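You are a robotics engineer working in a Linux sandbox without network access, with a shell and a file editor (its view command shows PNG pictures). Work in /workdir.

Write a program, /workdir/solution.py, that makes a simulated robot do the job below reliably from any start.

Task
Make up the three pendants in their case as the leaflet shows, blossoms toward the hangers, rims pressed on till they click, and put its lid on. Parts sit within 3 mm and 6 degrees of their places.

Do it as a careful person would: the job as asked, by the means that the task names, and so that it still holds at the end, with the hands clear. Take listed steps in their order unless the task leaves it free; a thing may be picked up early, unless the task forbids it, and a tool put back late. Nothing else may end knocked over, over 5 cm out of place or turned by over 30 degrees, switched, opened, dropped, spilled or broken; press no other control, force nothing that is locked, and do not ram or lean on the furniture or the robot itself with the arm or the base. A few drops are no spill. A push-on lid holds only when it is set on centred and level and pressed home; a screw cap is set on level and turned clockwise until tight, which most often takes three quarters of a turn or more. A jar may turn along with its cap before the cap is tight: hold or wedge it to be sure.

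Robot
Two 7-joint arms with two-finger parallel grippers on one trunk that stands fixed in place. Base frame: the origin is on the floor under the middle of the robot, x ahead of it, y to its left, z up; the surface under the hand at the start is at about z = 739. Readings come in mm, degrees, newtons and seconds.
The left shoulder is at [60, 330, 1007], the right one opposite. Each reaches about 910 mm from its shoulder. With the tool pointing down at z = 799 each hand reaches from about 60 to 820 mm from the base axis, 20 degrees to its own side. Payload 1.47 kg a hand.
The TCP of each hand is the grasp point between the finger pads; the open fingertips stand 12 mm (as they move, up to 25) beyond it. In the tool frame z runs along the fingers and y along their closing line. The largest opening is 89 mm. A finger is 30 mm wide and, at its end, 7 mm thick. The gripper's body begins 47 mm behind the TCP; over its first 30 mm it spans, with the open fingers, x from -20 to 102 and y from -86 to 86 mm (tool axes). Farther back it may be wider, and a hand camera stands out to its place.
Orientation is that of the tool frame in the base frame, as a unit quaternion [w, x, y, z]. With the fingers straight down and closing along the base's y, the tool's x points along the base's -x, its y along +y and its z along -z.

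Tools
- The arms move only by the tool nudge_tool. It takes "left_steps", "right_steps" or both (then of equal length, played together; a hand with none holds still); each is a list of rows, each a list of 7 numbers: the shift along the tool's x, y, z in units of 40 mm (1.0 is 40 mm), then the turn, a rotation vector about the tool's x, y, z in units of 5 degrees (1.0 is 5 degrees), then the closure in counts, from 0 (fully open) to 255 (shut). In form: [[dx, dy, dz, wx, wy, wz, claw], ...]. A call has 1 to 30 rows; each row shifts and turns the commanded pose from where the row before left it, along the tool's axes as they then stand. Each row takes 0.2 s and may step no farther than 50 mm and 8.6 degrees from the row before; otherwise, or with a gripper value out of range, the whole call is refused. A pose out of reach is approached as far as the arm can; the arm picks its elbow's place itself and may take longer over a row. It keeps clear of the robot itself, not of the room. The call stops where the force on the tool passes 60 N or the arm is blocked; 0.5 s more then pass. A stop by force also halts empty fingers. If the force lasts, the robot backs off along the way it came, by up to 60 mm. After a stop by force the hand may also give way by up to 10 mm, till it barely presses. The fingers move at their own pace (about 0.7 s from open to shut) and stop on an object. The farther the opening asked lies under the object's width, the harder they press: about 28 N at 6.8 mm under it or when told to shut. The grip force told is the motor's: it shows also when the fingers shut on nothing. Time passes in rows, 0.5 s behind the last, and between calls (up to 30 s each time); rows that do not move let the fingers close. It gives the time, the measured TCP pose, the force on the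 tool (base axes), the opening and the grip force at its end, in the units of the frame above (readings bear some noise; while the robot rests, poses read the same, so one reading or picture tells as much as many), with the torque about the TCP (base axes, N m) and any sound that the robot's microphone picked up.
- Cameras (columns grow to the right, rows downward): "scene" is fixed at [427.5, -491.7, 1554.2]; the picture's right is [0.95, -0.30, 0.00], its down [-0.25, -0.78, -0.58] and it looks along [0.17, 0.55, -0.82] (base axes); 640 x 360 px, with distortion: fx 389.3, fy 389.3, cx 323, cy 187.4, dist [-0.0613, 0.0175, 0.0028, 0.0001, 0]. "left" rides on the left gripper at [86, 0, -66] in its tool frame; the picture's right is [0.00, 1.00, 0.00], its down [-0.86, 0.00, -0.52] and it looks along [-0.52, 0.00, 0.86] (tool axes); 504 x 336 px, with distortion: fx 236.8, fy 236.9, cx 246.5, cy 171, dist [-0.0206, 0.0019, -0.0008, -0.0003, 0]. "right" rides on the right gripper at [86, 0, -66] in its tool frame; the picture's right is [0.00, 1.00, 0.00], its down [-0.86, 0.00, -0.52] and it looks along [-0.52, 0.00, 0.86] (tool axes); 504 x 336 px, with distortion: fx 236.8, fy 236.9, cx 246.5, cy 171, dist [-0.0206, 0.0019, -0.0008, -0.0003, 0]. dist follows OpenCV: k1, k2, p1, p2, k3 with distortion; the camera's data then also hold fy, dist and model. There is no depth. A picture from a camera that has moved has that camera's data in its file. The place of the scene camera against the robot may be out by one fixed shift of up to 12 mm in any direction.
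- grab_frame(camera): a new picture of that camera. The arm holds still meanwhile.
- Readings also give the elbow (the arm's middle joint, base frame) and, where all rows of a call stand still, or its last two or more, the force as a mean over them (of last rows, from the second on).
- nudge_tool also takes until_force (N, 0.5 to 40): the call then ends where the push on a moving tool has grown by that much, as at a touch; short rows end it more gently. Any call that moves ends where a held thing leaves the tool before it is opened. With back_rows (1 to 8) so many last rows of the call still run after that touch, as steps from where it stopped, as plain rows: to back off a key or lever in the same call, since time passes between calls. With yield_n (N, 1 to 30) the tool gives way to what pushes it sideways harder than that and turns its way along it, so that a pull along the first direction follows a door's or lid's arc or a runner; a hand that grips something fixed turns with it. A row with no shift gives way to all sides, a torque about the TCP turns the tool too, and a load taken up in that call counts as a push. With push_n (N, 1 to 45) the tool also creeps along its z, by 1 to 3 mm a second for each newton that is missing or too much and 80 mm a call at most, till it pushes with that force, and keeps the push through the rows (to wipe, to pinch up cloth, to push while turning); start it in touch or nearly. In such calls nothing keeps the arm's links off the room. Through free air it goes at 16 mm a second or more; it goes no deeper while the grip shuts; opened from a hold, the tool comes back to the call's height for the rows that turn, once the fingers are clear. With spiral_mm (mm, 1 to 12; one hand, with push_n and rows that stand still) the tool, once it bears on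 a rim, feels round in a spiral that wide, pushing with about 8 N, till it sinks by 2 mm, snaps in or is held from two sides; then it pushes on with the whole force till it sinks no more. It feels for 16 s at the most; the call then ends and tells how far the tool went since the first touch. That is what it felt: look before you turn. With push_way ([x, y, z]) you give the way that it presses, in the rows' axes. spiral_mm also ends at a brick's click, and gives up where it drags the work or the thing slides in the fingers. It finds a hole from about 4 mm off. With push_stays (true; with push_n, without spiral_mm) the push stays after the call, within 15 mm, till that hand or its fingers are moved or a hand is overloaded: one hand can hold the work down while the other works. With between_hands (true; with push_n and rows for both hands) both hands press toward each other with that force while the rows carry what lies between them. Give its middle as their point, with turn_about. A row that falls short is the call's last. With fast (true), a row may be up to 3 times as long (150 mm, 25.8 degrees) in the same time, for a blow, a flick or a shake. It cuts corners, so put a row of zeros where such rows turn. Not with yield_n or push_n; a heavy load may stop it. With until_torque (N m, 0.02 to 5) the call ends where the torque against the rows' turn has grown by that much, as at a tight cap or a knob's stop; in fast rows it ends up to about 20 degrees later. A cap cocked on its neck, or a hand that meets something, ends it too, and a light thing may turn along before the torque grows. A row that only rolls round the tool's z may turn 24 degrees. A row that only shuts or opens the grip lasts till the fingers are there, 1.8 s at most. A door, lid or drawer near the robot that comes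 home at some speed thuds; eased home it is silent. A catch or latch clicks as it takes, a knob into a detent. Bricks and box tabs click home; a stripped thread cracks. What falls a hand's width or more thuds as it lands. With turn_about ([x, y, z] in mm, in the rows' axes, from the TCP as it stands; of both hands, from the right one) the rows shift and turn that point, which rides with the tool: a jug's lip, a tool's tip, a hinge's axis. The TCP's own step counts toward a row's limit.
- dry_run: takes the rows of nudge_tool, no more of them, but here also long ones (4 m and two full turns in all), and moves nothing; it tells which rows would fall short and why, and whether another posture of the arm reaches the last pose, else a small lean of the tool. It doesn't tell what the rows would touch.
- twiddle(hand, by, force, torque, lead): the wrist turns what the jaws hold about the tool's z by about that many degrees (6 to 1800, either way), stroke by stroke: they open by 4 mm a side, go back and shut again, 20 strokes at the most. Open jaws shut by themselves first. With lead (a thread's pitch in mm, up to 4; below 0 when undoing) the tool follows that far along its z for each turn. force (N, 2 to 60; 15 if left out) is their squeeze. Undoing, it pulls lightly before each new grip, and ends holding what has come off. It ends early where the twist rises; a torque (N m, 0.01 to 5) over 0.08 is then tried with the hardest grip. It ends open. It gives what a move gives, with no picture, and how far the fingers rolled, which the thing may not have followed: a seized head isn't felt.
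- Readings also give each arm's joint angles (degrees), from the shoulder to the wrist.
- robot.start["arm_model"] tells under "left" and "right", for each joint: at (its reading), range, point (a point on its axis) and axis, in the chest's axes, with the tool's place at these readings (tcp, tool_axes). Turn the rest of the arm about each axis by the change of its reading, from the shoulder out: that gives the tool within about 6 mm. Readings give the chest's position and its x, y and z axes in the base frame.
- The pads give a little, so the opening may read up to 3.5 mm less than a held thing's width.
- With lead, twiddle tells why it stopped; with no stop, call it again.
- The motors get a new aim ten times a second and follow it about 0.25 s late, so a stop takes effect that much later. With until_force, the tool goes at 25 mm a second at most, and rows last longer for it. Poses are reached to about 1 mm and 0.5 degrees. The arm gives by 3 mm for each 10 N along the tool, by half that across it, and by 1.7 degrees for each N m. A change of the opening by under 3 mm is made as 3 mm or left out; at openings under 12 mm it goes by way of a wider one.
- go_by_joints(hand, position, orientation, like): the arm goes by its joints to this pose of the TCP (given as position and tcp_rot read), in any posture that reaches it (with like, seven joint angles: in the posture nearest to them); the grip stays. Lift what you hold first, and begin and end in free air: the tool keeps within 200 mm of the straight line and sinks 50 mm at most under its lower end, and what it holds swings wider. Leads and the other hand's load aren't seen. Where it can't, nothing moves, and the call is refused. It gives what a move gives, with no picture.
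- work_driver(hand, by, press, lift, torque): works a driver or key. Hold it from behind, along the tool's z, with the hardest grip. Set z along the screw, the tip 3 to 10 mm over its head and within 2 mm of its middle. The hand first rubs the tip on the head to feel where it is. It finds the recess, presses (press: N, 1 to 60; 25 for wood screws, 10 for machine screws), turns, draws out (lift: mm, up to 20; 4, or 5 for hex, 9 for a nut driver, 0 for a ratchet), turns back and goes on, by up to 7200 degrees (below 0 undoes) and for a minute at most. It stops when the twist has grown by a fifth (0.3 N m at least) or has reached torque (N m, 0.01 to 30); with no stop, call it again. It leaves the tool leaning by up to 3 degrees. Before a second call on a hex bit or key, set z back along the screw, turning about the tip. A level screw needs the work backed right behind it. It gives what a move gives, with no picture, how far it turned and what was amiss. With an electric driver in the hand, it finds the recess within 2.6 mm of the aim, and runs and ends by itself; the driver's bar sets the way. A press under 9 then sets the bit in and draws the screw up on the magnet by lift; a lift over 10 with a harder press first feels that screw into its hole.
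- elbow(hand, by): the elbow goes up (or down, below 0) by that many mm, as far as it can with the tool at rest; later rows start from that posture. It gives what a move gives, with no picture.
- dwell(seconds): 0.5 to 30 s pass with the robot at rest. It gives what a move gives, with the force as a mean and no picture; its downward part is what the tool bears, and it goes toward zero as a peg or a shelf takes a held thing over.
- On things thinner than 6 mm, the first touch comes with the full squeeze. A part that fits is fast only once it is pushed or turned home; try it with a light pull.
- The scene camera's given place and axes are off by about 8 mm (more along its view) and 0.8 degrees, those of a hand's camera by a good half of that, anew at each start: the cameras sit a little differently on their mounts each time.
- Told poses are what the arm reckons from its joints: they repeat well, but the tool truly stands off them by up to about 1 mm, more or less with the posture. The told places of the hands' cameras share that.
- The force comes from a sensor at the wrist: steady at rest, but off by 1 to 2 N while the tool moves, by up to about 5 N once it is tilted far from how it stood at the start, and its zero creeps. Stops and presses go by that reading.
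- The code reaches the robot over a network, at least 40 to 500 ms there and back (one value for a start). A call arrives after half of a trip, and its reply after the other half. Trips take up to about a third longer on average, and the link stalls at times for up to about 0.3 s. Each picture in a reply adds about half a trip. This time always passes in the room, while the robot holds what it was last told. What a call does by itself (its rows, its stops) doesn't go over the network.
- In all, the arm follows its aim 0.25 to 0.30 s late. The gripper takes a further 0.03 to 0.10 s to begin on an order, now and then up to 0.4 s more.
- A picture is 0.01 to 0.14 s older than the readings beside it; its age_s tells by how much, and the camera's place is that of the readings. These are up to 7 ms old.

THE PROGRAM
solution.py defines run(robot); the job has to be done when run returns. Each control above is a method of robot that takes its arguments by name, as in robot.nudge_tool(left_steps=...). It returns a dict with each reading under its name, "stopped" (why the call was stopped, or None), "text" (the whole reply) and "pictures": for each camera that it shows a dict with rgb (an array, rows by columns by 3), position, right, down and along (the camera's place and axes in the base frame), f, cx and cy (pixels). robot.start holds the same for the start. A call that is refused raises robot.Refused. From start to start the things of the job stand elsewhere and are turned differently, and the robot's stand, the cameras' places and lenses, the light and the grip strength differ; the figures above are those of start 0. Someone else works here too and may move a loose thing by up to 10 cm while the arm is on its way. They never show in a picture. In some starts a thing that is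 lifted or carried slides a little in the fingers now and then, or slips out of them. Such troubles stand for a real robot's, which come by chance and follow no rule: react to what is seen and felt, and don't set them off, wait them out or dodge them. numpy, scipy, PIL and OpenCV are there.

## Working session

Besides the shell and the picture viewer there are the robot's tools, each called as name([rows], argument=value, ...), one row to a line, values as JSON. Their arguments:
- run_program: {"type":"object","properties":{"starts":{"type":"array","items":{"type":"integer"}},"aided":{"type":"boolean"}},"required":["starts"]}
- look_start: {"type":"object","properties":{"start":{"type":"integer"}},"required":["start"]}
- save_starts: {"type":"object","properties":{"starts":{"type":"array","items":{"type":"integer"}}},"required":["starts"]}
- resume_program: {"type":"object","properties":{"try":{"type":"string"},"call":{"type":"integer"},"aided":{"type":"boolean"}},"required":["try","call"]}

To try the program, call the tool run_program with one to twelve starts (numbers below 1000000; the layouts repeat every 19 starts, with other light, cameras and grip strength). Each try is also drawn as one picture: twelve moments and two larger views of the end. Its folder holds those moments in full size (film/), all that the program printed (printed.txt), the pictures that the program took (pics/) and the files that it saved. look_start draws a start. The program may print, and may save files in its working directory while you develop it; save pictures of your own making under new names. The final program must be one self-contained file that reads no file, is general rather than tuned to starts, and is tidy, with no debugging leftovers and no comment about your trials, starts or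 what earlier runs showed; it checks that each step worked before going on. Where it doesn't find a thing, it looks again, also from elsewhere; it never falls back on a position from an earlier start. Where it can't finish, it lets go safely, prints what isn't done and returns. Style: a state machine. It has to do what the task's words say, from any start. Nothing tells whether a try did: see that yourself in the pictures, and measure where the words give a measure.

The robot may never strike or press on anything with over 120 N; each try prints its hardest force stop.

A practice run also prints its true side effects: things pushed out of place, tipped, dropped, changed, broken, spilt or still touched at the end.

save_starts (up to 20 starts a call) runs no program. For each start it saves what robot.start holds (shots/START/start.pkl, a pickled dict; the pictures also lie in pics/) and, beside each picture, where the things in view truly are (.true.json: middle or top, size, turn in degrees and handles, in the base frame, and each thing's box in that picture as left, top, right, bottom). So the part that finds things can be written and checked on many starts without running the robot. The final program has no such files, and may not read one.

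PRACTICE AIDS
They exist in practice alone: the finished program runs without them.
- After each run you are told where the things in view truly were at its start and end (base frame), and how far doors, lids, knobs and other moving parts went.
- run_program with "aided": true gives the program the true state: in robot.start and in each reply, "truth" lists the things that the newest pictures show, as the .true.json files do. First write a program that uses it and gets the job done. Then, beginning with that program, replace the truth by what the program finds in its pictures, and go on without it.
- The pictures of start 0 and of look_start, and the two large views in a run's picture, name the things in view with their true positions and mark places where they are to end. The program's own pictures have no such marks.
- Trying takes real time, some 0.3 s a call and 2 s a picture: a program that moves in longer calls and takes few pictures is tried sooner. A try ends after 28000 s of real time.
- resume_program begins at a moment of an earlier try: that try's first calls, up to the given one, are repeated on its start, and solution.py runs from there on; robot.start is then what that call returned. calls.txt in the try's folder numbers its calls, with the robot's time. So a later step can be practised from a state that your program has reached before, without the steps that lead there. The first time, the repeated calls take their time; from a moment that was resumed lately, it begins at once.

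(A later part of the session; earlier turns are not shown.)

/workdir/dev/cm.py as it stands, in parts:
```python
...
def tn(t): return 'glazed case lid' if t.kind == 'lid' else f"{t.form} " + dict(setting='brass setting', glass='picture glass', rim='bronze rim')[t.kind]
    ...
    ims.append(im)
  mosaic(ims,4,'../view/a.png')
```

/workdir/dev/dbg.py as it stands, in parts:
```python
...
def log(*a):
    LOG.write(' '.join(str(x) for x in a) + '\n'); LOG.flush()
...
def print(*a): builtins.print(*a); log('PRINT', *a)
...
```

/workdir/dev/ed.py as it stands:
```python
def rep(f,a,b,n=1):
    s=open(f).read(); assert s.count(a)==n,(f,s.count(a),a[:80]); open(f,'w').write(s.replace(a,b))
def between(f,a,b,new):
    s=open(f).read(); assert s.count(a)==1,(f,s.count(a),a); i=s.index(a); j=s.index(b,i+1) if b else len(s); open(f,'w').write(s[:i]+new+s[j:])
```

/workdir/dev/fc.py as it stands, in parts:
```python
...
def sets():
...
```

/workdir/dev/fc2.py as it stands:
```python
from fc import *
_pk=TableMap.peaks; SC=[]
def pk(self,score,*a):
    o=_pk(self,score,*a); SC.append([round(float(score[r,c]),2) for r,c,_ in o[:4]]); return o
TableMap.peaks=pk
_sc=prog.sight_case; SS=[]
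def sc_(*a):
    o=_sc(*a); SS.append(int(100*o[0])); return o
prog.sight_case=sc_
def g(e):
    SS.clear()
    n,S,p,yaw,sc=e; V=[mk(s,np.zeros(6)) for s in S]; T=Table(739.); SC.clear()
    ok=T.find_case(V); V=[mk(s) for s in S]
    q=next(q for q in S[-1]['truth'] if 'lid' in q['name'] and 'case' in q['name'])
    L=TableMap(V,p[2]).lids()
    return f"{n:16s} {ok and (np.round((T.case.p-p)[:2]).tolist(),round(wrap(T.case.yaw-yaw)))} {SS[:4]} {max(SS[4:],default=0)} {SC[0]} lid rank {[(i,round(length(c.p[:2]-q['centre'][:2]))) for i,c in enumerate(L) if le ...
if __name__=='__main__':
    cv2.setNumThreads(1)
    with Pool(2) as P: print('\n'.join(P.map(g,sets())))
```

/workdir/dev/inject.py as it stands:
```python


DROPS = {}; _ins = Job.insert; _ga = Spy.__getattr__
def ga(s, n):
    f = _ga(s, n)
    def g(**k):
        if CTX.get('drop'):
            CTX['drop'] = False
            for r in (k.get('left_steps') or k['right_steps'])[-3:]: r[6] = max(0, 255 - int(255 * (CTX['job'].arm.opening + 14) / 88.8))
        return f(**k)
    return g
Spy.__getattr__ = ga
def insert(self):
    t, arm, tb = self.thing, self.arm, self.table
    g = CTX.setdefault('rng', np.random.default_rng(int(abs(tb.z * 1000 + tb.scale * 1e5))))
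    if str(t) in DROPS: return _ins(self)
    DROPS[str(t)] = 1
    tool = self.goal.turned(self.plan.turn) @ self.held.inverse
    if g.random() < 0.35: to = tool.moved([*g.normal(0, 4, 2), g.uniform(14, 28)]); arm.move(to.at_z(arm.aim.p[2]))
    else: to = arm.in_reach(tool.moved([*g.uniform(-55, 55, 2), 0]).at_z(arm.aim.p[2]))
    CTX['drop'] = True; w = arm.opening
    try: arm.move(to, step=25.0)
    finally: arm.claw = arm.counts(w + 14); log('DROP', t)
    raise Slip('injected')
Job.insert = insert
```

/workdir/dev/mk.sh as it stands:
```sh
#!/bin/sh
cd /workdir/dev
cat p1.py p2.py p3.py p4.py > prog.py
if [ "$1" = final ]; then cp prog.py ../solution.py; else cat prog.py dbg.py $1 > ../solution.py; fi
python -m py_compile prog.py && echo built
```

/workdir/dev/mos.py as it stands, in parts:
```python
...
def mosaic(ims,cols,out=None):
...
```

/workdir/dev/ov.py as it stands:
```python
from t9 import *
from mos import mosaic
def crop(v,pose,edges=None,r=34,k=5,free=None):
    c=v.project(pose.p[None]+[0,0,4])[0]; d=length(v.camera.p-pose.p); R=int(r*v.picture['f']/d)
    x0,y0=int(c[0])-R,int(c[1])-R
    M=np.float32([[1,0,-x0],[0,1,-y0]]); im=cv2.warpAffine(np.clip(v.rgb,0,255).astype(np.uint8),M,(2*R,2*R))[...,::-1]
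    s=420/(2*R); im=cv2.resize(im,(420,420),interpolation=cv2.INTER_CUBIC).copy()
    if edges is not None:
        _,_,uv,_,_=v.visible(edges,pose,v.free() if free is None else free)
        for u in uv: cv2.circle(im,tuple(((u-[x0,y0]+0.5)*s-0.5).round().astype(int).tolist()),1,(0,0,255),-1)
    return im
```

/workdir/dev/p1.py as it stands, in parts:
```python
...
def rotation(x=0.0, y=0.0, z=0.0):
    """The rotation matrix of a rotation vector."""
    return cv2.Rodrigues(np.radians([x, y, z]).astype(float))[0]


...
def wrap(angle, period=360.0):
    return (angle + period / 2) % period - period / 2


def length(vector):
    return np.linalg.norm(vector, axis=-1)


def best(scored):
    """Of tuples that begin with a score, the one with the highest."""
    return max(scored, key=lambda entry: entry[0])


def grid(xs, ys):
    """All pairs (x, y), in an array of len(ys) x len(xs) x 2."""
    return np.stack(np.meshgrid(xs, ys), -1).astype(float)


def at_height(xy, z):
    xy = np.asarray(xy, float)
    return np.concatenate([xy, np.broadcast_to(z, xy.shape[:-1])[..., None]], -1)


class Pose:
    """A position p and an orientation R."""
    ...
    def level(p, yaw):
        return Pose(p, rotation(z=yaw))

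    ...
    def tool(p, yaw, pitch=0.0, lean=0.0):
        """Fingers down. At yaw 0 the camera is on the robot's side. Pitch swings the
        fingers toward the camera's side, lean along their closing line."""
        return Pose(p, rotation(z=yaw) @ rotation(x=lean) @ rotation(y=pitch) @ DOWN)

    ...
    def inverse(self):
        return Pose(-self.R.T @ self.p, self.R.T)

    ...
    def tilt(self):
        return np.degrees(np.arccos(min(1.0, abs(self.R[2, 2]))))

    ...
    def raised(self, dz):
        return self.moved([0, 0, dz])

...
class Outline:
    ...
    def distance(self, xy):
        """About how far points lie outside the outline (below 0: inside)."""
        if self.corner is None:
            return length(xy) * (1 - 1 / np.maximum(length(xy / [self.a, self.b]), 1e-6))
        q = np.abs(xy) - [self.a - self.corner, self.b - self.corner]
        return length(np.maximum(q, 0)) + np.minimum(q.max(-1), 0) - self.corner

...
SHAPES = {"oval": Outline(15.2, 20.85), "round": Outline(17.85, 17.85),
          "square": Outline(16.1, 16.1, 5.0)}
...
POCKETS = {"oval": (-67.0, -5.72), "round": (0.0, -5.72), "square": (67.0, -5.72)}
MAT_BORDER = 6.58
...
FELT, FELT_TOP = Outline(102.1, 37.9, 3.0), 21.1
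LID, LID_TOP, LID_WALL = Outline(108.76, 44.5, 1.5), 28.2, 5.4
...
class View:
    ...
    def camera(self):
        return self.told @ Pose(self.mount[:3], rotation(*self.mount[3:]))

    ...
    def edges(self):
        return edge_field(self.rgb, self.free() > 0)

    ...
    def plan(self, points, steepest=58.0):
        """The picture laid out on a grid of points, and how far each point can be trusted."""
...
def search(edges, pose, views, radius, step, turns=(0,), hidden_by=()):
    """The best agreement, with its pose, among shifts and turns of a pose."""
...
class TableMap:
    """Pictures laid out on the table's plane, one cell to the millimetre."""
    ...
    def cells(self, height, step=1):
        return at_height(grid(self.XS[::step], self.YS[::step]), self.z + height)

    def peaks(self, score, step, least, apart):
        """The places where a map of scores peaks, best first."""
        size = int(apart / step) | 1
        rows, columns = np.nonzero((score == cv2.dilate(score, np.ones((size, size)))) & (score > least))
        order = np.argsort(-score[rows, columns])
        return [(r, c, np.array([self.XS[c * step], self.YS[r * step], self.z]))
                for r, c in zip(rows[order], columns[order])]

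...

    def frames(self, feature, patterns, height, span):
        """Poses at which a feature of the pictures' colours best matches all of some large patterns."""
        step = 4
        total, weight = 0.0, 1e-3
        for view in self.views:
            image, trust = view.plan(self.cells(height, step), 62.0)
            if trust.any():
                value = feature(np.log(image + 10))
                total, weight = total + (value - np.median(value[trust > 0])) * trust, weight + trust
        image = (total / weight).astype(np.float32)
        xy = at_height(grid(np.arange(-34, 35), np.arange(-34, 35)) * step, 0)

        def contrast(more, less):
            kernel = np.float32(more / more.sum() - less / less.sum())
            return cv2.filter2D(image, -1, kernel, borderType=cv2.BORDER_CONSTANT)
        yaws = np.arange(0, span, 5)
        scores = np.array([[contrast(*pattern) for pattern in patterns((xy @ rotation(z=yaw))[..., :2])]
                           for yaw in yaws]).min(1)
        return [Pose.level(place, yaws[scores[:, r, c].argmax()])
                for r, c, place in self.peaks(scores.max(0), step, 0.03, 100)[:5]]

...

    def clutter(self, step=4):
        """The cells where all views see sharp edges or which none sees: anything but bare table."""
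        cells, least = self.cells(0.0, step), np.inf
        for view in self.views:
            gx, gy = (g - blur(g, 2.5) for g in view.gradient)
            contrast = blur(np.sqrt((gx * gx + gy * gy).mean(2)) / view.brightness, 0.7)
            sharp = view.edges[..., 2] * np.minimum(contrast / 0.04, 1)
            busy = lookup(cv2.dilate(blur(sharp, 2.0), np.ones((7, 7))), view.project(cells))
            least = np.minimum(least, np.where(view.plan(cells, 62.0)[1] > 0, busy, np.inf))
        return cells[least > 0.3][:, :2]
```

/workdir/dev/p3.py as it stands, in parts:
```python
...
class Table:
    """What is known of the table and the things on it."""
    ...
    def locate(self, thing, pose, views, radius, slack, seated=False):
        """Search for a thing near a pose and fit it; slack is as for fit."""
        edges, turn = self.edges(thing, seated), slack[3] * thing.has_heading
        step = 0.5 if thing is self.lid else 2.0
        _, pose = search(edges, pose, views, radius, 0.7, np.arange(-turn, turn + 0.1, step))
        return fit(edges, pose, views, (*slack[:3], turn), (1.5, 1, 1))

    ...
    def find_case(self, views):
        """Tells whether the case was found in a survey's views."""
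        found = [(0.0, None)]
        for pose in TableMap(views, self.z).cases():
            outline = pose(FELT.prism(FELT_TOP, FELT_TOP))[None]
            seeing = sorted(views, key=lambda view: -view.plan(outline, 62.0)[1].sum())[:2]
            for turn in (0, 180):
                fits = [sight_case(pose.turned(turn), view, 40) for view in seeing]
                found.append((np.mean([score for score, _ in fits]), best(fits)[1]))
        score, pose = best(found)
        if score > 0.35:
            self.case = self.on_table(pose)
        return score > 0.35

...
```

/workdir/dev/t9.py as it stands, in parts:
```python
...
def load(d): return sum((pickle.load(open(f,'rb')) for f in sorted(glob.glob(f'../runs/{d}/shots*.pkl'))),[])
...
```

```bash
cd /workdir/dev && cat > fc3.py <<'E'
from fc import *
_pk=TableMap.peaks; SC=[]
def pk(self,score,*a):
    o=_pk(self,score,*a); SC[:]=[(float(score[r,c]),pl) for r,c,pl in o]; return o
TableMap.peaks=pk
def pats(out):
    def patterns(xy):
        gaps = [SHAPES[name].distance(xy - POCKETS[name]) < MAT_BORDER for name in SHAPES]
        felt=(FELT.distance(xy) < 0) & ~np.any(gaps, 0)
        return [(felt, gap) for gap in gaps+[np.abs(FELT.distance(xy)-22)<8]*out]
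    return patterns
F={'-r':lambda c:-c[...,0],'g-2r':lambda c:c[...,1]-2*c[...,0],'g-1.5r':lambda c:c[...,1]-1.5*c[...,0]}
def g(e):
    n,S,p,yaw,sc=e; V=[mk(s,np.zeros(6)) for s in S]; o=f'{n:16s}'
    for k,f in F.items():
        for out in (0,1):
            C=TableMap(V,739.).frames(f,pats(out),FELT_TOP,360)
            t=max([s for s,pl in SC if length((pl-p)[:2])<25],default=0); fa=max([s for s,pl in SC if length((pl-p)[:2])>=25],default=0)
            o+=f' | {k}{out} {t:.2f}/{fa:.2f}'
    return o+f' {np.round((C[0].p-p)[:2])} {wrap(C[0].yaw-yaw):.0f}'
if __name__=='__main__':
    cv2.setNumThreads(1)
    with Pool(2) as P: print('\n'.join(P.map(g,sets())))
E
export OMP_NUM_THREADS=1 OPENBLAS_NUM_THREADS=1; time python fc3.py
```

```text
015_start6:0     | -r0 0.63/0.48 | -r1 0.44/0.48 | g-2r0 0.77/0.60 | g-2r1 0.67/0.49 | g-1.5r0 0.46/0.41 | g-1.5r1 0.46/0.31 [ 4. -3.] -1
015_start2:0     | -r0 0.32/0.40 | -r1 0.32/0.39 | g-2r0 0.34/0.40 | g-2r1 0.34/0.38 | g-1.5r0 0.18/0.26 | g-1.5r1 0.18/0.19 [-221.   56.] 177
015_start2:12    | -r0 0.43/0.33 | -r1 0.43/0.33 | g-2r0 0.47/0.37 | g-2r1 0.47/0.31 | g-1.5r0 0.25/0.29 | g-1.5r1 0.25/0.18 [-1. -0.] 2
015_start2:24    | -r0 0.34/0.47 | -r1 0.34/0.46 | g-2r0 0.36/0.47 | g-2r1 0.36/0.46 | g-1.5r0 0.20/0.23 | g-1.5r1 0.20/0.22 [-221.   76.] 177
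015_start16:0    | -r0 0.78/0.40 | -r1 0.57/0.34 | g-2r0 0.97/0.48 | g-2r1 0.82/0.34 | g-1.5r0 0.58/0.36 | g-1.5r1 0.54/0.17 [-4.  0.] -0
015_start11:0    | -r0 0.93/0.60 | -r1 0.59/0.56 | g-2r0 1.20/0.76 | g-2r1 0.87/0.58 | g-1.5r0 0.74/0.46 | g-1.5r1 0.58/0.37 [ 1. -0.] 1
014_start17:0    | -r0 0.86/0.58 | -r1 0.75/0.55 | g-2r0 1.11/0.76 | g-2r1 1.04/0.76 | g-1.5r0 0.68/0.49 | g-1.5r1 0.67/0.48 [0. 1.] 1
014_start12:0    | -r0 0.59/0.46 | -r1 0.59/0.44 | g-2r0 0.73/0.47 | g-2r1 0.73/0.47 | g-1.5r0 0.43/0.35 | g-1.5r1 0.43/0.28 [-1. -4.] -3
013_start15:0    | -r0 0.81/0.54 | -r1 0.71/0.52 | g-2r0 1.01/0.71 | g-2r1 0.99/0.70 | g-1.5r0 0.61/0.45 | g-1.5r1 0.61/0.45 [-0.  7.] 0
013_start13:0    | -r0 0.71/0.40 | -r1 0.58/0.40 | g-2r0 0.91/0.68 | g-2r1 0.86/0.60 | g-1.5r0 0.56/0.48 | g-1.5r1 0.56/0.39 [-1. -5.] 2
010_start29:0    | -r0 0.80/0.53 | -r1 0.63/0.42 | g-2r0 1.01/0.69 | g-2r1 0.89/0.59 | g-1.5r0 0.61/0.44 | g-1.5r1 0.57/0.39 [-2. -0.] -2
010_start28:0    | -r0 0.70/0.51 | -r1 0.67/0.50 | g-2r0 0.89/0.60 | g-2r1 0.89/0.60 | g-1.5r0 0.54/0.35 | g-1.5r1 0.54/0.35 [6. 2.] 1
010_start26:0    | -r0 0.83/0.48 | -r1 0.55/0.46 | g-2r0 1.05/0.71 | g-2r1 0.83/0.65 | g-1.5r0 0.63/0.52 | g-1.5r1 0.56/0.43 [-1. -1.] -1
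010_start21:0    | -r0 0.63/0.47 | -r1 0.63/0.47 | g-2r0 0.79/0.56 | g-2r1 0.79/0.56 | g-1.5r0 0.47/0.37 | g-1.5r1 0.47/0.33 [-1.  3.] -3
010_start20:0    | -r0 0.81/0.46 | -r1 0.55/0.44 | g-2r0 1.01/0.66 | g-2r1 0.85/0.65 | g-1.5r0 0.62/0.47 | g-1.5r1 0.58/0.43 [ 1. -4.] -2
008_start4:0     | -r0 0.61/0.46 | -r1 0.57/0.46 | g-2r0 0.75/0.53 | g-2r1 0.75/0.53 | g-1.5r0 0.45/0.36 | g-1.5r1 0.45/0.31 [0. 6.] -2
008_start3:0     | -r0 0.84/0.55 | -r1 0.71/0.52 | g-2r0 1.08/0.70 | g-2r1 0.93/0.66 | g-1.5r0 0.66/0.43 | g-1.5r1 0.57/0.40 [-1.  3.] -3
real	0m38.039s
user	1m9.423s
sys	0m2.085s
```

```bash
cd /workdir/dev && cat > e5.py <<'E'
from ed import *
rep('p1.py','''            image, trust = view.plan(self.cells(height, step), 62.0)
            if trust.any():
                value = feature(np.log(image + 10))
                total, weight = total + (value - np.median(value[trust > 0])) * trust, weight + trust
''','''            image, trust = view.plan(cells, 62.0)
            if trust.any():
                value, share = feature(np.log(image + 10)), trust * (400 / length(cells - view.camera.p)) ** 10
                total, weight = total + (value - np.median(value[trust > 0])) * share, weight + share
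''')
rep('p1.py','''        total, weight = 0.0, 1e-3
''','''        cells, total, weight = self.cells(height, step), 0.0, 1e-3
''')
E
python e5.py; ./mk.sh inject.py; python - <<'E'
s=open('fc3.py').read()
s=s.replace("        return [(felt, gap)","        if out==2: return [(felt,~felt&(FELT.distance(xy)<16))]\n        return [(felt, gap)").replace("for out in (0,1)","for out in (1,2)").replace("'-r':lambda c:-c[...,0]","'old':lambda c:c[..., 1] - c[..., 0] + 0.3 * (c[..., 2] - c[..., 1])")
open('fc3.py','w').write(s)
E
export OMP_NUM_THREADS=1 OPENBLAS_NUM_THREADS=1; time python fc3.py
```

```text
built
015_start6:0     | old1 0.21/0.12 | old2 0.26/0.17 | g-2r1 0.90/0.63 | g-2r2 0.81/0.61 | g-1.5r1 0.56/0.39 | g-1.5r2 0.52/0.37 [-0. -3.] -1
015_start2:0     | old1 0.08/0.06 | old2 0.17/0.15 | g-2r1 0.52/0.44 | g-2r2 0.52/0.44 | g-1.5r1 0.29/0.24 | g-1.5r2 0.33/0.26 [3. 4.] -3
015_start2:12    | old1 0.00/0.08 | old2 0.17/0.17 | g-2r1 0.55/0.52 | g-2r2 0.56/0.51 | g-1.5r1 0.30/0.28 | g-1.5r2 0.35/0.31 [-1.  4.] -3
015_start2:24    | old1 0.09/0.07 | old2 0.16/0.14 | g-2r1 0.59/0.46 | g-2r2 0.52/0.49 | g-1.5r1 0.33/0.23 | g-1.5r2 0.33/0.24 [3. 4.] 2
015_start16:0    | old1 0.24/0.08 | old2 0.24/0.13 | g-2r1 0.94/0.38 | g-2r2 0.70/0.41 | g-1.5r1 0.59/0.19 | g-1.5r2 0.46/0.21 [-4.  0.] -0
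015_start11:0    | old1 0.34/0.23 | old2 0.33/0.21 | g-2r1 1.00/0.64 | g-2r2 0.87/0.61 | g-1.5r1 0.64/0.41 | g-1.5r2 0.57/0.38 [ 1. -0.] 1
014_start17:0    | old1 0.26/0.20 | old2 0.26/0.18 | g-2r1 1.03/0.75 | g-2r2 0.81/0.61 | g-1.5r1 0.63/0.47 | g-1.5r2 0.53/0.39 [-4.  1.] 1
014_start12:0    | old1 0.22/0.15 | old2 0.28/0.21 | g-2r1 0.87/0.59 | g-2r2 0.81/0.62 | g-1.5r1 0.53/0.36 | g-1.5r2 0.53/0.40 [-1.  4.] 2
013_start15:0    | old1 0.25/0.19 | old2 0.25/0.20 | g-2r1 0.92/0.71 | g-2r2 0.73/0.63 | g-1.5r1 0.57/0.44 | g-1.5r2 0.48/0.38 [-0.  7.] 0
013_start13:0    | old1 0.27/0.18 | old2 0.30/0.21 | g-2r1 1.02/0.71 | g-2r2 0.87/0.61 | g-1.5r1 0.64/0.46 | g-1.5r2 0.57/0.39 [-1. -1.] 2
010_start29:0    | old1 0.24/0.15 | old2 0.30/0.19 | g-2r1 0.88/0.56 | g-2r2 0.75/0.53 | g-1.5r1 0.56/0.37 | g-1.5r2 0.49/0.34 [-2. -0.] -2
010_start28:0    | old1 0.27/0.17 | old2 0.29/0.20 | g-2r1 1.02/0.73 | g-2r2 0.86/0.64 | g-1.5r1 0.62/0.43 | g-1.5r2 0.56/0.40 [2. 2.] 1
010_start26:0    | old1 0.30/0.19 | old2 0.32/0.21 | g-2r1 0.98/0.71 | g-2r2 0.93/0.61 | g-1.5r1 0.63/0.45 | g-1.5r2 0.60/0.39 [-1. -1.] -1
010_start21:0    | old1 0.18/0.11 | old2 0.22/0.17 | g-2r1 0.85/0.63 | g-2r2 0.68/0.52 | g-1.5r1 0.51/0.37 | g-1.5r2 0.44/0.31 [-1. -1.] -3
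010_start20:0    | old1 0.29/0.21 | old2 0.28/0.20 | g-2r1 0.90/0.65 | g-2r2 0.79/0.58 | g-1.5r1 0.60/0.43 | g-1.5r2 0.52/0.38 [ 1. -4.] -2
008_start4:0     | old1 0.20/0.11 | old2 0.26/0.18 | g-2r1 0.95/0.64 | g-2r2 0.82/0.59 | g-1.5r1 0.55/0.38 | g-1.5r2 0.52/0.35 [-4.  6.] 3
008_start3:0     | old1 0.25/0.17 | old2 0.28/0.18 | g-2r1 1.02/0.70 | g-2r2 0.88/0.61 | g-1.5r1 0.62/0.42 | g-1.5r2 0.56/0.38 [-1.  3.] -3
real	0m29.950s
user	0m54.007s
sys	0m2.137s
```

```bash
cd /workdir/dev && cat > e6.py <<'E'
from ed import *
between('p1.py','''    def frames(self''','''    def clutter(self''','''    def frames(self, tint, pattern, height, span):
        """Poses at which a large pattern stands out in a tint, a weighting of the logarithms of the colours.

        pattern tells for points in its frame which have more of the tint and which less.
        """
        step = 4
        cells, total, weight = self.cells(height, step), 0.0, 1e-3
        for view in self.views:
            image, trust = view.plan(cells, 62.0)
            if trust.any():
                value, share = np.log(image + 10) @ tint, trust * (400 / length(cells - view.camera.p)) ** 10
                total, weight = total + (value - np.median(value[trust > 0])) * share, weight + share
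        image = (total / weight).astype(np.float32)
        xy = at_height(grid(np.arange(-34, 35), np.arange(-34, 35)) * step, 0)

        def contrast(more, less):
            kernel = np.float32(more / more.sum() - less / less.sum())
            return cv2.filter2D(image, -1, kernel, borderType=cv2.BORDER_CONSTANT)
        yaws = np.arange(0, span, 5)
        scores = np.array([contrast(*pattern((xy @ rotation(z=yaw))[..., :2])) for yaw in yaws])
        return [Pose.level(place, yaws[scores[:, r, c].argmax()])
                for r, c, place in self.peaks(scores.max(0), step, 0.03, 100)[:6]]

    def cases(self):
        """Where dark green felt with three gaps shows."""
        def pattern(xy):
            felt = np.min([SHAPES[n].distance(xy - POCKETS[n]) for n in SHAPES], 0) > MAT_BORDER
            felt &= FELT.distance(xy) < 0
            return felt, ~felt & (FELT.distance(xy) < 16)
        return self.frames([-1.5, 1, 0], pattern, FELT_TOP, 360)

    def lids(self):
        """Where a dark, not green frame of the lid's size shows."""
        def pattern(xy):
            out = np.abs(LID.distance(xy) + LID_WALL / 2)
            return out < 5, (out > 16) & (out < 28)
        return self.frames([0.5, -1.5, 0], pattern, LID_TOP / 2, 180)

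''')
rep('p3.py','''                found.append((np.mean([score for score, _ in fits]), best(fits)[1]))
''','''                found.append((np.mean([score for score, _ in fits]), best(fits)[1]))
''')
E
python e6.py; ./mk.sh inject.py; export OMP_NUM_THREADS=1 OPENBLAS_NUM_THREADS=1; time python fc2.py
```

```text
built
015_start6:0     ([0.0, -4.0], 0) [65, 59, 48, 44] 44 [0.52, 0.37, 0.35, 0.32] lid rank [(0, 2)] [0.61, 0.56, 0.5, 0.5]
015_start2:0     ([3.0, 7.0], -1) [61, 60, 45, 51] 48 [0.33, 0.26, 0.24, 0.23] lid rank [(2, 2)] [0.74, 0.71, 0.7, 0.68]
015_start2:12    ([1.0, 4.0], -1) [58, 60, 43, 44] 38 [0.35, 0.31, 0.26, 0.26] lid rank [] [0.71, 0.68, 0.67, 0.66]
015_start2:24    ([1.0, 3.0], -1) [67, 67, 54, 46] 61 [0.33, 0.24, 0.24, 0.23] lid rank [(0, 4)] [0.73, 0.72, 0.7, 0.66]
015_start16:0    ([4.0, -8.0], 0) [62, 66, 43, 49] 41 [0.46, 0.21, 0.2, 0.19] lid rank [(1, 3)] [0.76, 0.67, 0.6, 0.53]
015_start11:0    ([4.0, 4.0], 0) [64, 65, 53, 50] 44 [0.57, 0.38, 0.36, 0.29] lid rank [(0, 4)] [0.77, 0.65, 0.62, 0.58]
014_start17:0    ([-2.0, -4.0], 0) [66, 61, 53, 49] 43 [0.53, 0.39, 0.37, 0.29] lid rank [(0, 1)] [0.75, 0.57, 0.56, 0.53]
014_start12:0    ([1.0, 7.0], 0) [63, 71, 44, 58] 51 [0.53, 0.4, 0.36, 0.34] lid rank [(0, 4)] [0.77, 0.57, 0.56, 0.55]
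013_start15:0    ([3.0, -5.0], 0) [61, 68, 45, 56] 42 [0.48, 0.38, 0.35, 0.32] lid rank [(0, 4)] [0.79, 0.65, 0.56, 0.52]
013_start13:0    ([-2.0, -1.0], 0) [73, 70, 61, 59] 44 [0.57, 0.39, 0.38, 0.27] lid rank [(2, 4)] [0.64, 0.62, 0.58, 0.46]
010_start29:0    ([-6.0, 4.0], 0) [65, 60, 49, 45] 45 [0.49, 0.34, 0.33, 0.26] lid rank [(3, 0)] [0.58, 0.57, 0.52, 0.46]
010_start28:0    ([-3.0, 5.0], 0) [70, 65, 59, 51] 41 [0.56, 0.4, 0.38, 0.33] lid rank [(0, 3)] [0.69, 0.56, 0.49, 0.48]
010_start26:0    ([-1.0, 1.0], 0) [70, 66, 58, 53] 45 [0.6, 0.39, 0.39, 0.28] lid rank [(5, 4)] [0.6, 0.58, 0.57, 0.54]
010_start21:0    ([-2.0, 0.0], 0) [71, 66, 54, 50] 43 [0.44, 0.31, 0.31, 0.25] lid rank [(0, 4)] [0.75, 0.67, 0.55, 0.53]
010_start20:0    ([2.0, 5.0], 0) [72, 69, 59, 56] 52 [0.52, 0.38, 0.35, 0.28] lid rank [(0, 5)] [0.65, 0.6, 0.52, 0.51]
008_start4:0     ([-5.0, 4.0], 0) [70, 71, 58, 58] 49 [0.52, 0.35, 0.35, 0.3] lid rank [(0, 3)] [0.69, 0.49, 0.47, 0.46]
008_start3:0     ([-0.0, 4.0], 0) [55, 70, 41, 56] 42 [0.56, 0.38, 0.37, 0.25] lid rank [(0, 4)] [0.58, 0.53, 0.52, 0.51]
real	0m28.183s
user	0m52.403s
sys	0m0.416s
```

```bash
cd /workdir/dev && cat > e7.py <<'E'
from ed import *
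rep('p1.py','''        pattern tells for points in its frame which have more of the tint and which less.
''','''        pattern selects pairs of areas among points in its frame: one with more of the tint, one with less.
''')
rep('p1.py','''        scores = np.array([contrast(*pattern((xy @ rotation(z=yaw))[..., :2])) for yaw in yaws])
''','''        scores = np.min([[contrast(*areas) for areas in pattern((xy @ rotation(z=yaw))[..., :2])]
                         for yaw in yaws], 1)
''')
rep('p1.py','return felt, ~felt & (FELT.distance(xy) < 16)','return [(felt, ~felt & (FELT.distance(xy) < 16))]')
rep('p1.py','''            return out < 5, (out > 16) & (out < 28)
''','''            walls = (np.concatenate([xy, -xy], -1) - [LID.a, LID.b] * 2).argmax(-1)
            return [((walls == k) & (out < 5), (walls == k) & (np.abs(out - 22) < 6)) for k in range(4)]
''')
E
python e7.py; ./mk.sh inject.py; export OMP_NUM_THREADS=1 OPENBLAS_NUM_THREADS=1; python fc2.py | sed -E 's/ +\(\[.*lid/ lid/'
```

```text
built
015_start6:0 lid rank [(0, 4)] [0.54, 0.37, 0.21, 0.19]
015_start2:0 lid rank [(1, 4)] [0.54, 0.52, 0.23, 0.21]
015_start2:12 lid rank [(1, 5)] [0.61, 0.45, 0.19, 0.19]
015_start2:24 lid rank [(0, 4)] [0.62, 0.51, 0.24, 0.2]
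015_start16:0 lid rank [(1, 3)] [0.49, 0.45, 0.21, 0.19]
015_start11:0 lid rank [(0, 4)] [0.56, 0.47, 0.36, 0.34]
014_start17:0 lid rank [(0, 5)] [0.59, 0.48, 0.19, 0.17]
014_start12:0 lid rank [(0, 4)] [0.54, 0.45, 0.27, 0.22]
013_start15:0 lid rank [(0, 4)] [0.59, 0.47, 0.36, 0.3]
013_start13:0 lid rank [(0, 3)] [0.47, 0.39, 0.3, 0.16]
010_start29:0 lid rank [(1, 4)] [0.47, 0.39, 0.33, 0.31]
010_start28:0 lid rank [(0, 3)] [0.56, 0.36, 0.19, 0.19]
010_start26:0 lid rank [(0, 4)] [0.41, 0.34, 0.32, 0.32]
010_start21:0 lid rank [(1, 4)] [0.58, 0.53, 0.24, 0.2]
010_start20:0 lid rank [(0, 5)] [0.47, 0.37, 0.32, 0.29]
008_start4:0 lid rank [(0, 5)] [0.44, 0.36, 0.23, 0.19]
008_start3:0 lid rank [(0, 1)] [0.54, 0.39, 0.24, 0.19]
```

```bash
cd /workdir/dev && cat > hs.py <<'E'
import re,glob,sys,numpy as np
rows=[]
for f in sorted(glob.glob('/workdir/runs/%s*/log.txt'%sys.argv[1])):
    st=''
    for l in open(f):
        if l.startswith('=='): st=l.split()[1]
        m=re.search(r'shot (\d+)',l)
        if m: sh=m[1]
        m=re.search(r'fit refind_held ([\d.]+)',l)
        if m: sc=float(m[1])
        m=re.search(r'ERR held (.*?) (excess \S+ )?\(\[(\S+), (\S+)\], (\S+), (\S+), .tilt., (\S+), (\S+)\)',l)
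        if m and st=='aim': rows.append((f.split('/')[3]+':'+sh,m[1],sc,*map(float,m.groups()[2:])))
A=np.array([r[2:] for r in rows]); print(len(A),'std',A.std(0).round(2))
for r in rows:
    if np.hypot(*r[3:5])>1.5 or abs(r[5])>1.8 or abs(r[6])>2 or r[8]>2 or r[2]<0.35: print(*r)
E
python hs.py '01[0-5]'; python hs.py '00[5-9]'
```

```text
173 std [0.07 0.52 0.59 0.59 0.73 0.19 0.42]
010_start20:34 oval setting 0.36 -0.1 -0.8 0.8 4.0 0.5 0.0
010_start26:39 round setting 0.49 -0.5 -0.0 1.2 -2.5 0.3 1.0
010_start28:39 round setting 0.36 0.6 -1.4 0.3 0.1 0.3 1.0
010_start29:62 square setting 0.45 -1.4 -1.0 -0.6 -1.0 0.3 0.0
011_start11:87 oval glass 0.5 0.4 0.2 0.3 2.3 0.1 0.0
014_start11:46 round setting 0.43 -0.8 2.2 4.5 -0.3 0.5 1.0
014_start11:81 square setting 0.33 -0.2 0.3 0.3 -0.2 0.1 0.0
014_start12:108 oval glass 0.47 0.4 0.8 0.8 -2.6 0.2 0.0
014_start17:34 oval setting 0.47 0.3 1.5 -0.1 -0.0 0.4 0.0
014_start17:51 round setting 0.48 1.1 1.5 0.5 -0.3 0.4 0.0
014_start17:85 round glass 0.46 0.8 1.3 0.5 -0.4 0.3 0.0
014_start17:112 square glass 0.63 0.0 1.8 0.2 0.4 0.3 0.0
014_start17:141 round glass 0.46 1.1 1.4 0.8 -0.1 0.2 0.0
014_start17:177 square rim 0.4 1.0 1.5 0.4 -0.4 0.5 0.0
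015_start11:69 square setting 0.33 -0.5 0.1 0.6 0.4 0.6 1.0
015_start11:143 square rim 0.34 -0.5 -0.2 0.4 -0.2 0.9 0.0
015_start11:172 square rim 0.32 0.6 -0.9 0.4 0.6 0.7 0.0
015_start11:212 lid 0.34 -1.5 -1.3 4.3 -0.2 0.6 0.0
015_start16:201 round rim 0.34 -0.1 0.3 0.3 0.0 0.8 0.0
49 std [0.06 0.6  0.48 0.59 1.27 0.2  0.43]
007_start4:34 oval setting 0.42 0.1 1.0 -0.3 -2.3 0.1 0.0
007_start4:38 round setting 0.34 0.0 0.4 0.0 -3.5 0.3 0.0
009_start4:39 round setting 0.38 -0.2 0.8 1.3 6.6 0.6 1.0
009_start4:54 round glass 0.53 -0.1 -0.4 0.0 -2.5 0.4 0.0
```

```bash
cd /workdir/dev && cat > yw.py <<'E'
from cm import *
import os
for d in sorted(os.listdir('../runs')):
    if d[:3] not in sys.argv[1:]: continue
    S=load(d); o=[];last=None
    for i,s in enumerate(S):
        if not s['done'][4]: continue
        q={t['name']:t for t in s['truth']}; c=q['pendant case']['yaw']
        v=(round(wrap(q['round brass setting']['yaw']-c)),round(wrap(q['round picture glass']['yaw']-c)))
        if v!=last: o.append(f"{i}:{s['tag']} {s['thing']} {v}"); last=v
    print(d,' | '.join(o))
E
python yw.py 010 014 015; cat > hh.py <<'E'
from cm import *
import os
from multiprocessing import Pool
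def f(d):
    S=load(d); out=[]
    for i,s in enumerate(S):
        if s['tag']!='aim': continue
        T=Table(s['z']); T.scale=s['scale']; t=next(t for t in T.things if str(t)==s['thing']); v=mk(s); p=v.tool@Pose(*s['held'])
        q=next(q for q in s['truth'] if q['name']==tn(t))
        r=[T.locate(t,p.raised(-dz),[v],2.8,(2,0.3,0.5,6),seated=t is T.lid) for dz in (0,2,4,6)]
        e=[(x([0, 6.2 * (t.kind == 'setting'), q['size'][2] / 2]) - q['centre']).round(1) for _,x in r]
        out.append((f'{d}:{i} {t}',[round(float(a),2) for a,_ in r],e))
    return out
if __name__=='__main__':
    cv2.setNumThreads(1)
    with Pool(2) as P: R=sum(P.map(f,[d for d in sorted(os.listdir('../runs')) if d[:3] in sys.argv[1:]]),[])
    print(len(R),np.mean([r[1] for r in R],0))
    for n,s,e in R:
        if max(s[1:])>s[0]+0.005 or e[0][2]>2: print(n,s,e[0],e[int(np.argmax(s))])
E
export OMP_NUM_THREADS=1 OPENBLAS_NUM_THREADS=1; python hh.py 010 014 015
```

```text
010_start20 
010_start21 
010_start26 57:look square glass (2, 0) | 84:check square rim (0, -1) | 89:check round rim (-3, -3) | 94:check lid (-2, -2)
010_start27 
010_start28 59:look square glass (0, 0) | 72:check round rim (-1, -1)
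010_start29 
014_start11 
014_start12 91:look square glass (-1, -1) | 148:check round rim (0, 0)
014_start16 90:look square glass (1, 0)
014_start17 144:look oval glass (-1, 0) | 187:hunt round rim (-1, 1)
015_start11 96:look square glass (0, 1) | 134:check oval glass (1, 2) | 173:check square rim (0, 1) | 213:check lid (0, 2)
015_start16 105:look square glass (0, 0) | 214:check round rim (0, 1)
015_start2 160:look square rim (0, 0) | 197:check square rim (1, 0) | 202:hunt round rim (2, 3) | 206:check round rim (2, 4)
015_start6 95:look square glass (0, 1) | 176:hunt round rim (0, -1) | 188:check round rim (1, 1)
154 [0.45519481 0.43227273 0.38142857 0.32688312]
010_start20:34 oval setting [0.36, 0.37, 0.28, 0.28] [-0.2 -0.4  0.9] [ 1.2 -1.2 -1. ]
010_start26:59 square glass [0.57, 0.65, 0.52, 0.48] [0.1 0.  0.7] [-1.5  0.2 -1.3]
010_start28:76 square rim [0.5, 0.52, 0.47, 0.39] [-0.6  0.4  0.3] [-1.4  0.5 -0.9]
010_start29:68 round setting [0.4, 0.41, 0.37, 0.34] [0.4 0.4 0.8] [ 0.  -0.9 -0.9]
014_start11:34 oval setting [0.4, 0.41, 0.32, 0.31] [-0.4 -0.5  0.4] [-0.3 -1.7 -1.3]
014_start11:46 round setting [0.43, 0.42, 0.42, 0.38] [-0.8  2.2  4.5] [-0.8  2.2  4.5]
014_start12:52 round setting [0.39, 0.4, 0.37, 0.31] [ 0.1 -0.1  1. ] [ 1.2  0.3 -0.8]
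014_start12:81 round setting [0.37, 0.4, 0.39, 0.31] [-0.2  0.4  0.6] [ 0.8  0.6 -1.2]
014_start12:100 oval glass [0.45, 0.49, 0.46, 0.41] [-0.2 -0.7  0.6] [-1.5 -1.  -1.4]
014_start12:138 square rim [0.47, 0.49, 0.45, 0.5] [-0.2  0.5  0.1] [-4.3 -1.2 -5.5]
014_start16:34 oval setting [0.38, 0.4, 0.35, 0.35] [-0.4  0.  -0.8] [-1.4  0.6 -2.6]
014_start16:46 oval setting [0.36, 0.38, 0.37, 0.32] [-1.1  0.5 -0.5] [-2.   1.1 -2.4]
014_start16:68 square setting [0.42, 0.43, 0.33, 0.32] [-0.8  0.2 -0.8] [-1.7  1.  -2.8]
014_start16:121 square glass [0.47, 0.48, 0.39, 0.43] [-0.1 -0.1  1.4] [-1.1  1.4 -0.5]
015_start11:34 oval setting [0.39, 0.4, 0.39, 0.3] [-0.1 -1.3 -0.4] [-0.  -2.4 -2. ]
015_start11:81 square setting [0.42, 0.43, 0.44, 0.23] [-0.6 -0.3  0.3] [-0.4 -2.7 -3.2]
015_start11:86 round setting [0.42, 0.43, 0.41, 0.33] [-0.4 -0.3  0.3] [-0.3 -1.4 -1.5]
015_start11:172 square rim [0.32, 0.33, 0.3, 0.24] [ 0.6 -0.9 -0.1] [-0.6 -1.2 -1.6]
015_start11:212 lid [0.34, 0.43, 0.5, 0.49] [-1.5 -1.3  5.3] [ 0.3 -0.4  1.1]
015_start16:34 oval setting [0.38, 0.4, 0.35, 0.34] [-0.4 -0.2 -0. ] [-1.5  0.4 -1.9]
015_start16:51 oval setting [0.36, 0.37, 0.37, 0.32] [-0.3  0.8  0.1] [-1.3  1.4 -1.7]
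015_start16:68 round setting [0.39, 0.41, 0.4, 0.34] [-0.2  0.4 -0. ] [-1.2  1.1 -1.9]
015_start16:85 square setting [0.42, 0.43, 0.42, 0.34] [-0.8 -0.1  0. ] [-1.6  0.8 -1.9]
015_start2:118 square glass [0.45, 0.47, 0.32, 0.12] [-0.1  0.4 -0.3] [-1.7  0.3 -2.2]
015_start6:104 oval glass [0.36, 0.39, 0.36, 0.21] [-0.3 -0.7  0.4] [-1.7 -0.8 -1.5]
015_start6:121 oval glass [0.5, 0.52, 0.45, 0.43] [-0.  -0.3 -0.1] [-1.3 -0.4 -2.1]
015_start6:126 square rim [0.45, 0.46, 0.4, 0.3] [0.2 0.2 0.6] [-1.1 -0.  -0.9]
```

```bash
cd /workdir/dev && grep -B14 -A16 "shot 46$" ../runs/014_start11/log.txt | sed -E 's/ q \[[^]]*\]//' | cut -c1-140 | grep -E "==|ERR|fit|PRINT"; grep -B9 "shot 212$" ../runs/015_start11/log.txt | sed -E 's/ q \[[^]]*\]//' | cut -c1-140; python - <<'E'
import re,glob,numpy as np
for want in ('pick','aim'):
    D=[]
    for f in sorted(glob.glob('/workdir/runs/01[0-5]*/log.txt')):
        for l in open(f):
            if l.startswith('=='): st=l.split()[1]
            m=re.search(r'fit refind_held .* moved \[(\S+), (\S+), (\S+)\] (\S+)',l)
            if m and st==want: D.append(np.hypot(float(m[1]),float(m[2])))
    print(want,np.percentile(D,[50,90,99,100]).round(2))
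E
cat > v6.py <<'E'
from cm import *
ims=[]
for d,ids in (('014_start11',(45,46)),):
    S=load(d)
    for i in ids:
        s=S[i]; T=Table(s['z']); T.scale=s['scale']; t=next(t for t in T.things if str(t)==s['thing']); v=mk(s); p=v.tool@Pose(*S[ids[1]]['held'])
        q=next(q for q in s['truth'] if q['name']==tn(t)); print(q, v.tool.inverse(q['centre']))
        ims+=[crop(v,p,None),crop(v,p,T.edges(t))]
mosaic(ims,4,'../view/a.png')
E
python v6.py
```

```text
    fit look 0.42 [489.46, -112.09, 746.84] yaw 27.4 tilt 0.0 moved [0.02, -0.01, 0.08] 0.4
    ERR look round setting ([-0.4, -0.6], 0.8, 0.4, 'tilt', 0.0, 0)
== pick round setting
    fit refind_held 0.41 [489.84, -112.87, 767.2] yaw 27.1 tilt 0.1 moved [0.09, -0.14, 0.05] -0.3
    ERR held round setting ([0.0, -0.4], 0.2, 0.1, 'tilt', 0.1, 0) [-0.39, 0.01, 26.71]
== aim round setting
    fit refind_held 0.43 [502.65, 13.97, 799.52] yaw 4.7 tilt 0.5 moved [0.01, -0.13, 0.02] 0.2
    fit refind_case 0.66 [499.01, 64.52, 746.68] yaw 4.5 tilt 0.0 moved [-0.4, 0.16, 0.08] 0.1
    fit refind_case 0.66 [499.01, 64.52, 746.68] yaw 4.5 tilt 0.0 moved [-0.4, 0.16, 0.08] 0.1
    ERR held round setting ([-0.8, 2.2], 4.5, -0.3, 'tilt', 0.5, 1) [1.63, -0.51, 26.68]
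PRINT insert: injected
== recover round setting
== choose round setting
== hunt round setting
    763 1551.8 nu l 27 {'until_force': 4.0} [505.6, -150.0, 799.7] F [-0.1, -0.7, 1.3] ('T', [0.08, -0.03, 0.01]) w 26.0 stopped in row 27 (
    764 1553.0 nu l 3  [505.3, -149.9, 802.0] F [-0.4, -0.7, 0.7]  w 26.3  
    765 1554.3 nu l 2  [505.2, -149.7, 802.4] F [-0.9, -0.8, 0.7]  w 17.1  
    766 1555.9 nu l 5  [504.7, -149.9, 822.3] F [-0.6, -0.7, -1.8]  w 17.1  
    shot 211
    fit refind_held 0.52 [505.17, -150.83, 767.0] yaw -172.7 tilt 0.2 moved [0.11, 0.01, 0.02] 0.0
    ERR held lid excess -0.0 ([0.1, -0.8], 1.0, 0.3, 'tilt', 0.2, 0) [1.18, 0.48, 55.29]
== aim lid
    768 1559.7 nu l 14  [432.2, 121.5, 854.7] F [-0.7, -0.6, -1.7]  w 17.1  
    shot 212
pick [0.29 0.56 1.05 1.26]
aim [0.29 0.57 0.81 0.91]
{'name': 'round brass setting', 'centre': [487.0, -107.0, 771.0], 'size': [40.0, 53.0, 8.0], 'yaw': 27.0, 'tilt': 0, 'foot_top_z': [767.0, 775.0]} [ 6.11890385  0.19106557 22.88979051]
{'name': 'round brass setting', 'centre': [503.0, 18.0, 799.0], 'size': [40.0, 53.0, 8.0], 'yaw': 5.0, 'tilt': 1, 'foot_top_z': [795.0, 804.0]} [ 5.62463756  0.17996048 27.17684799]
```

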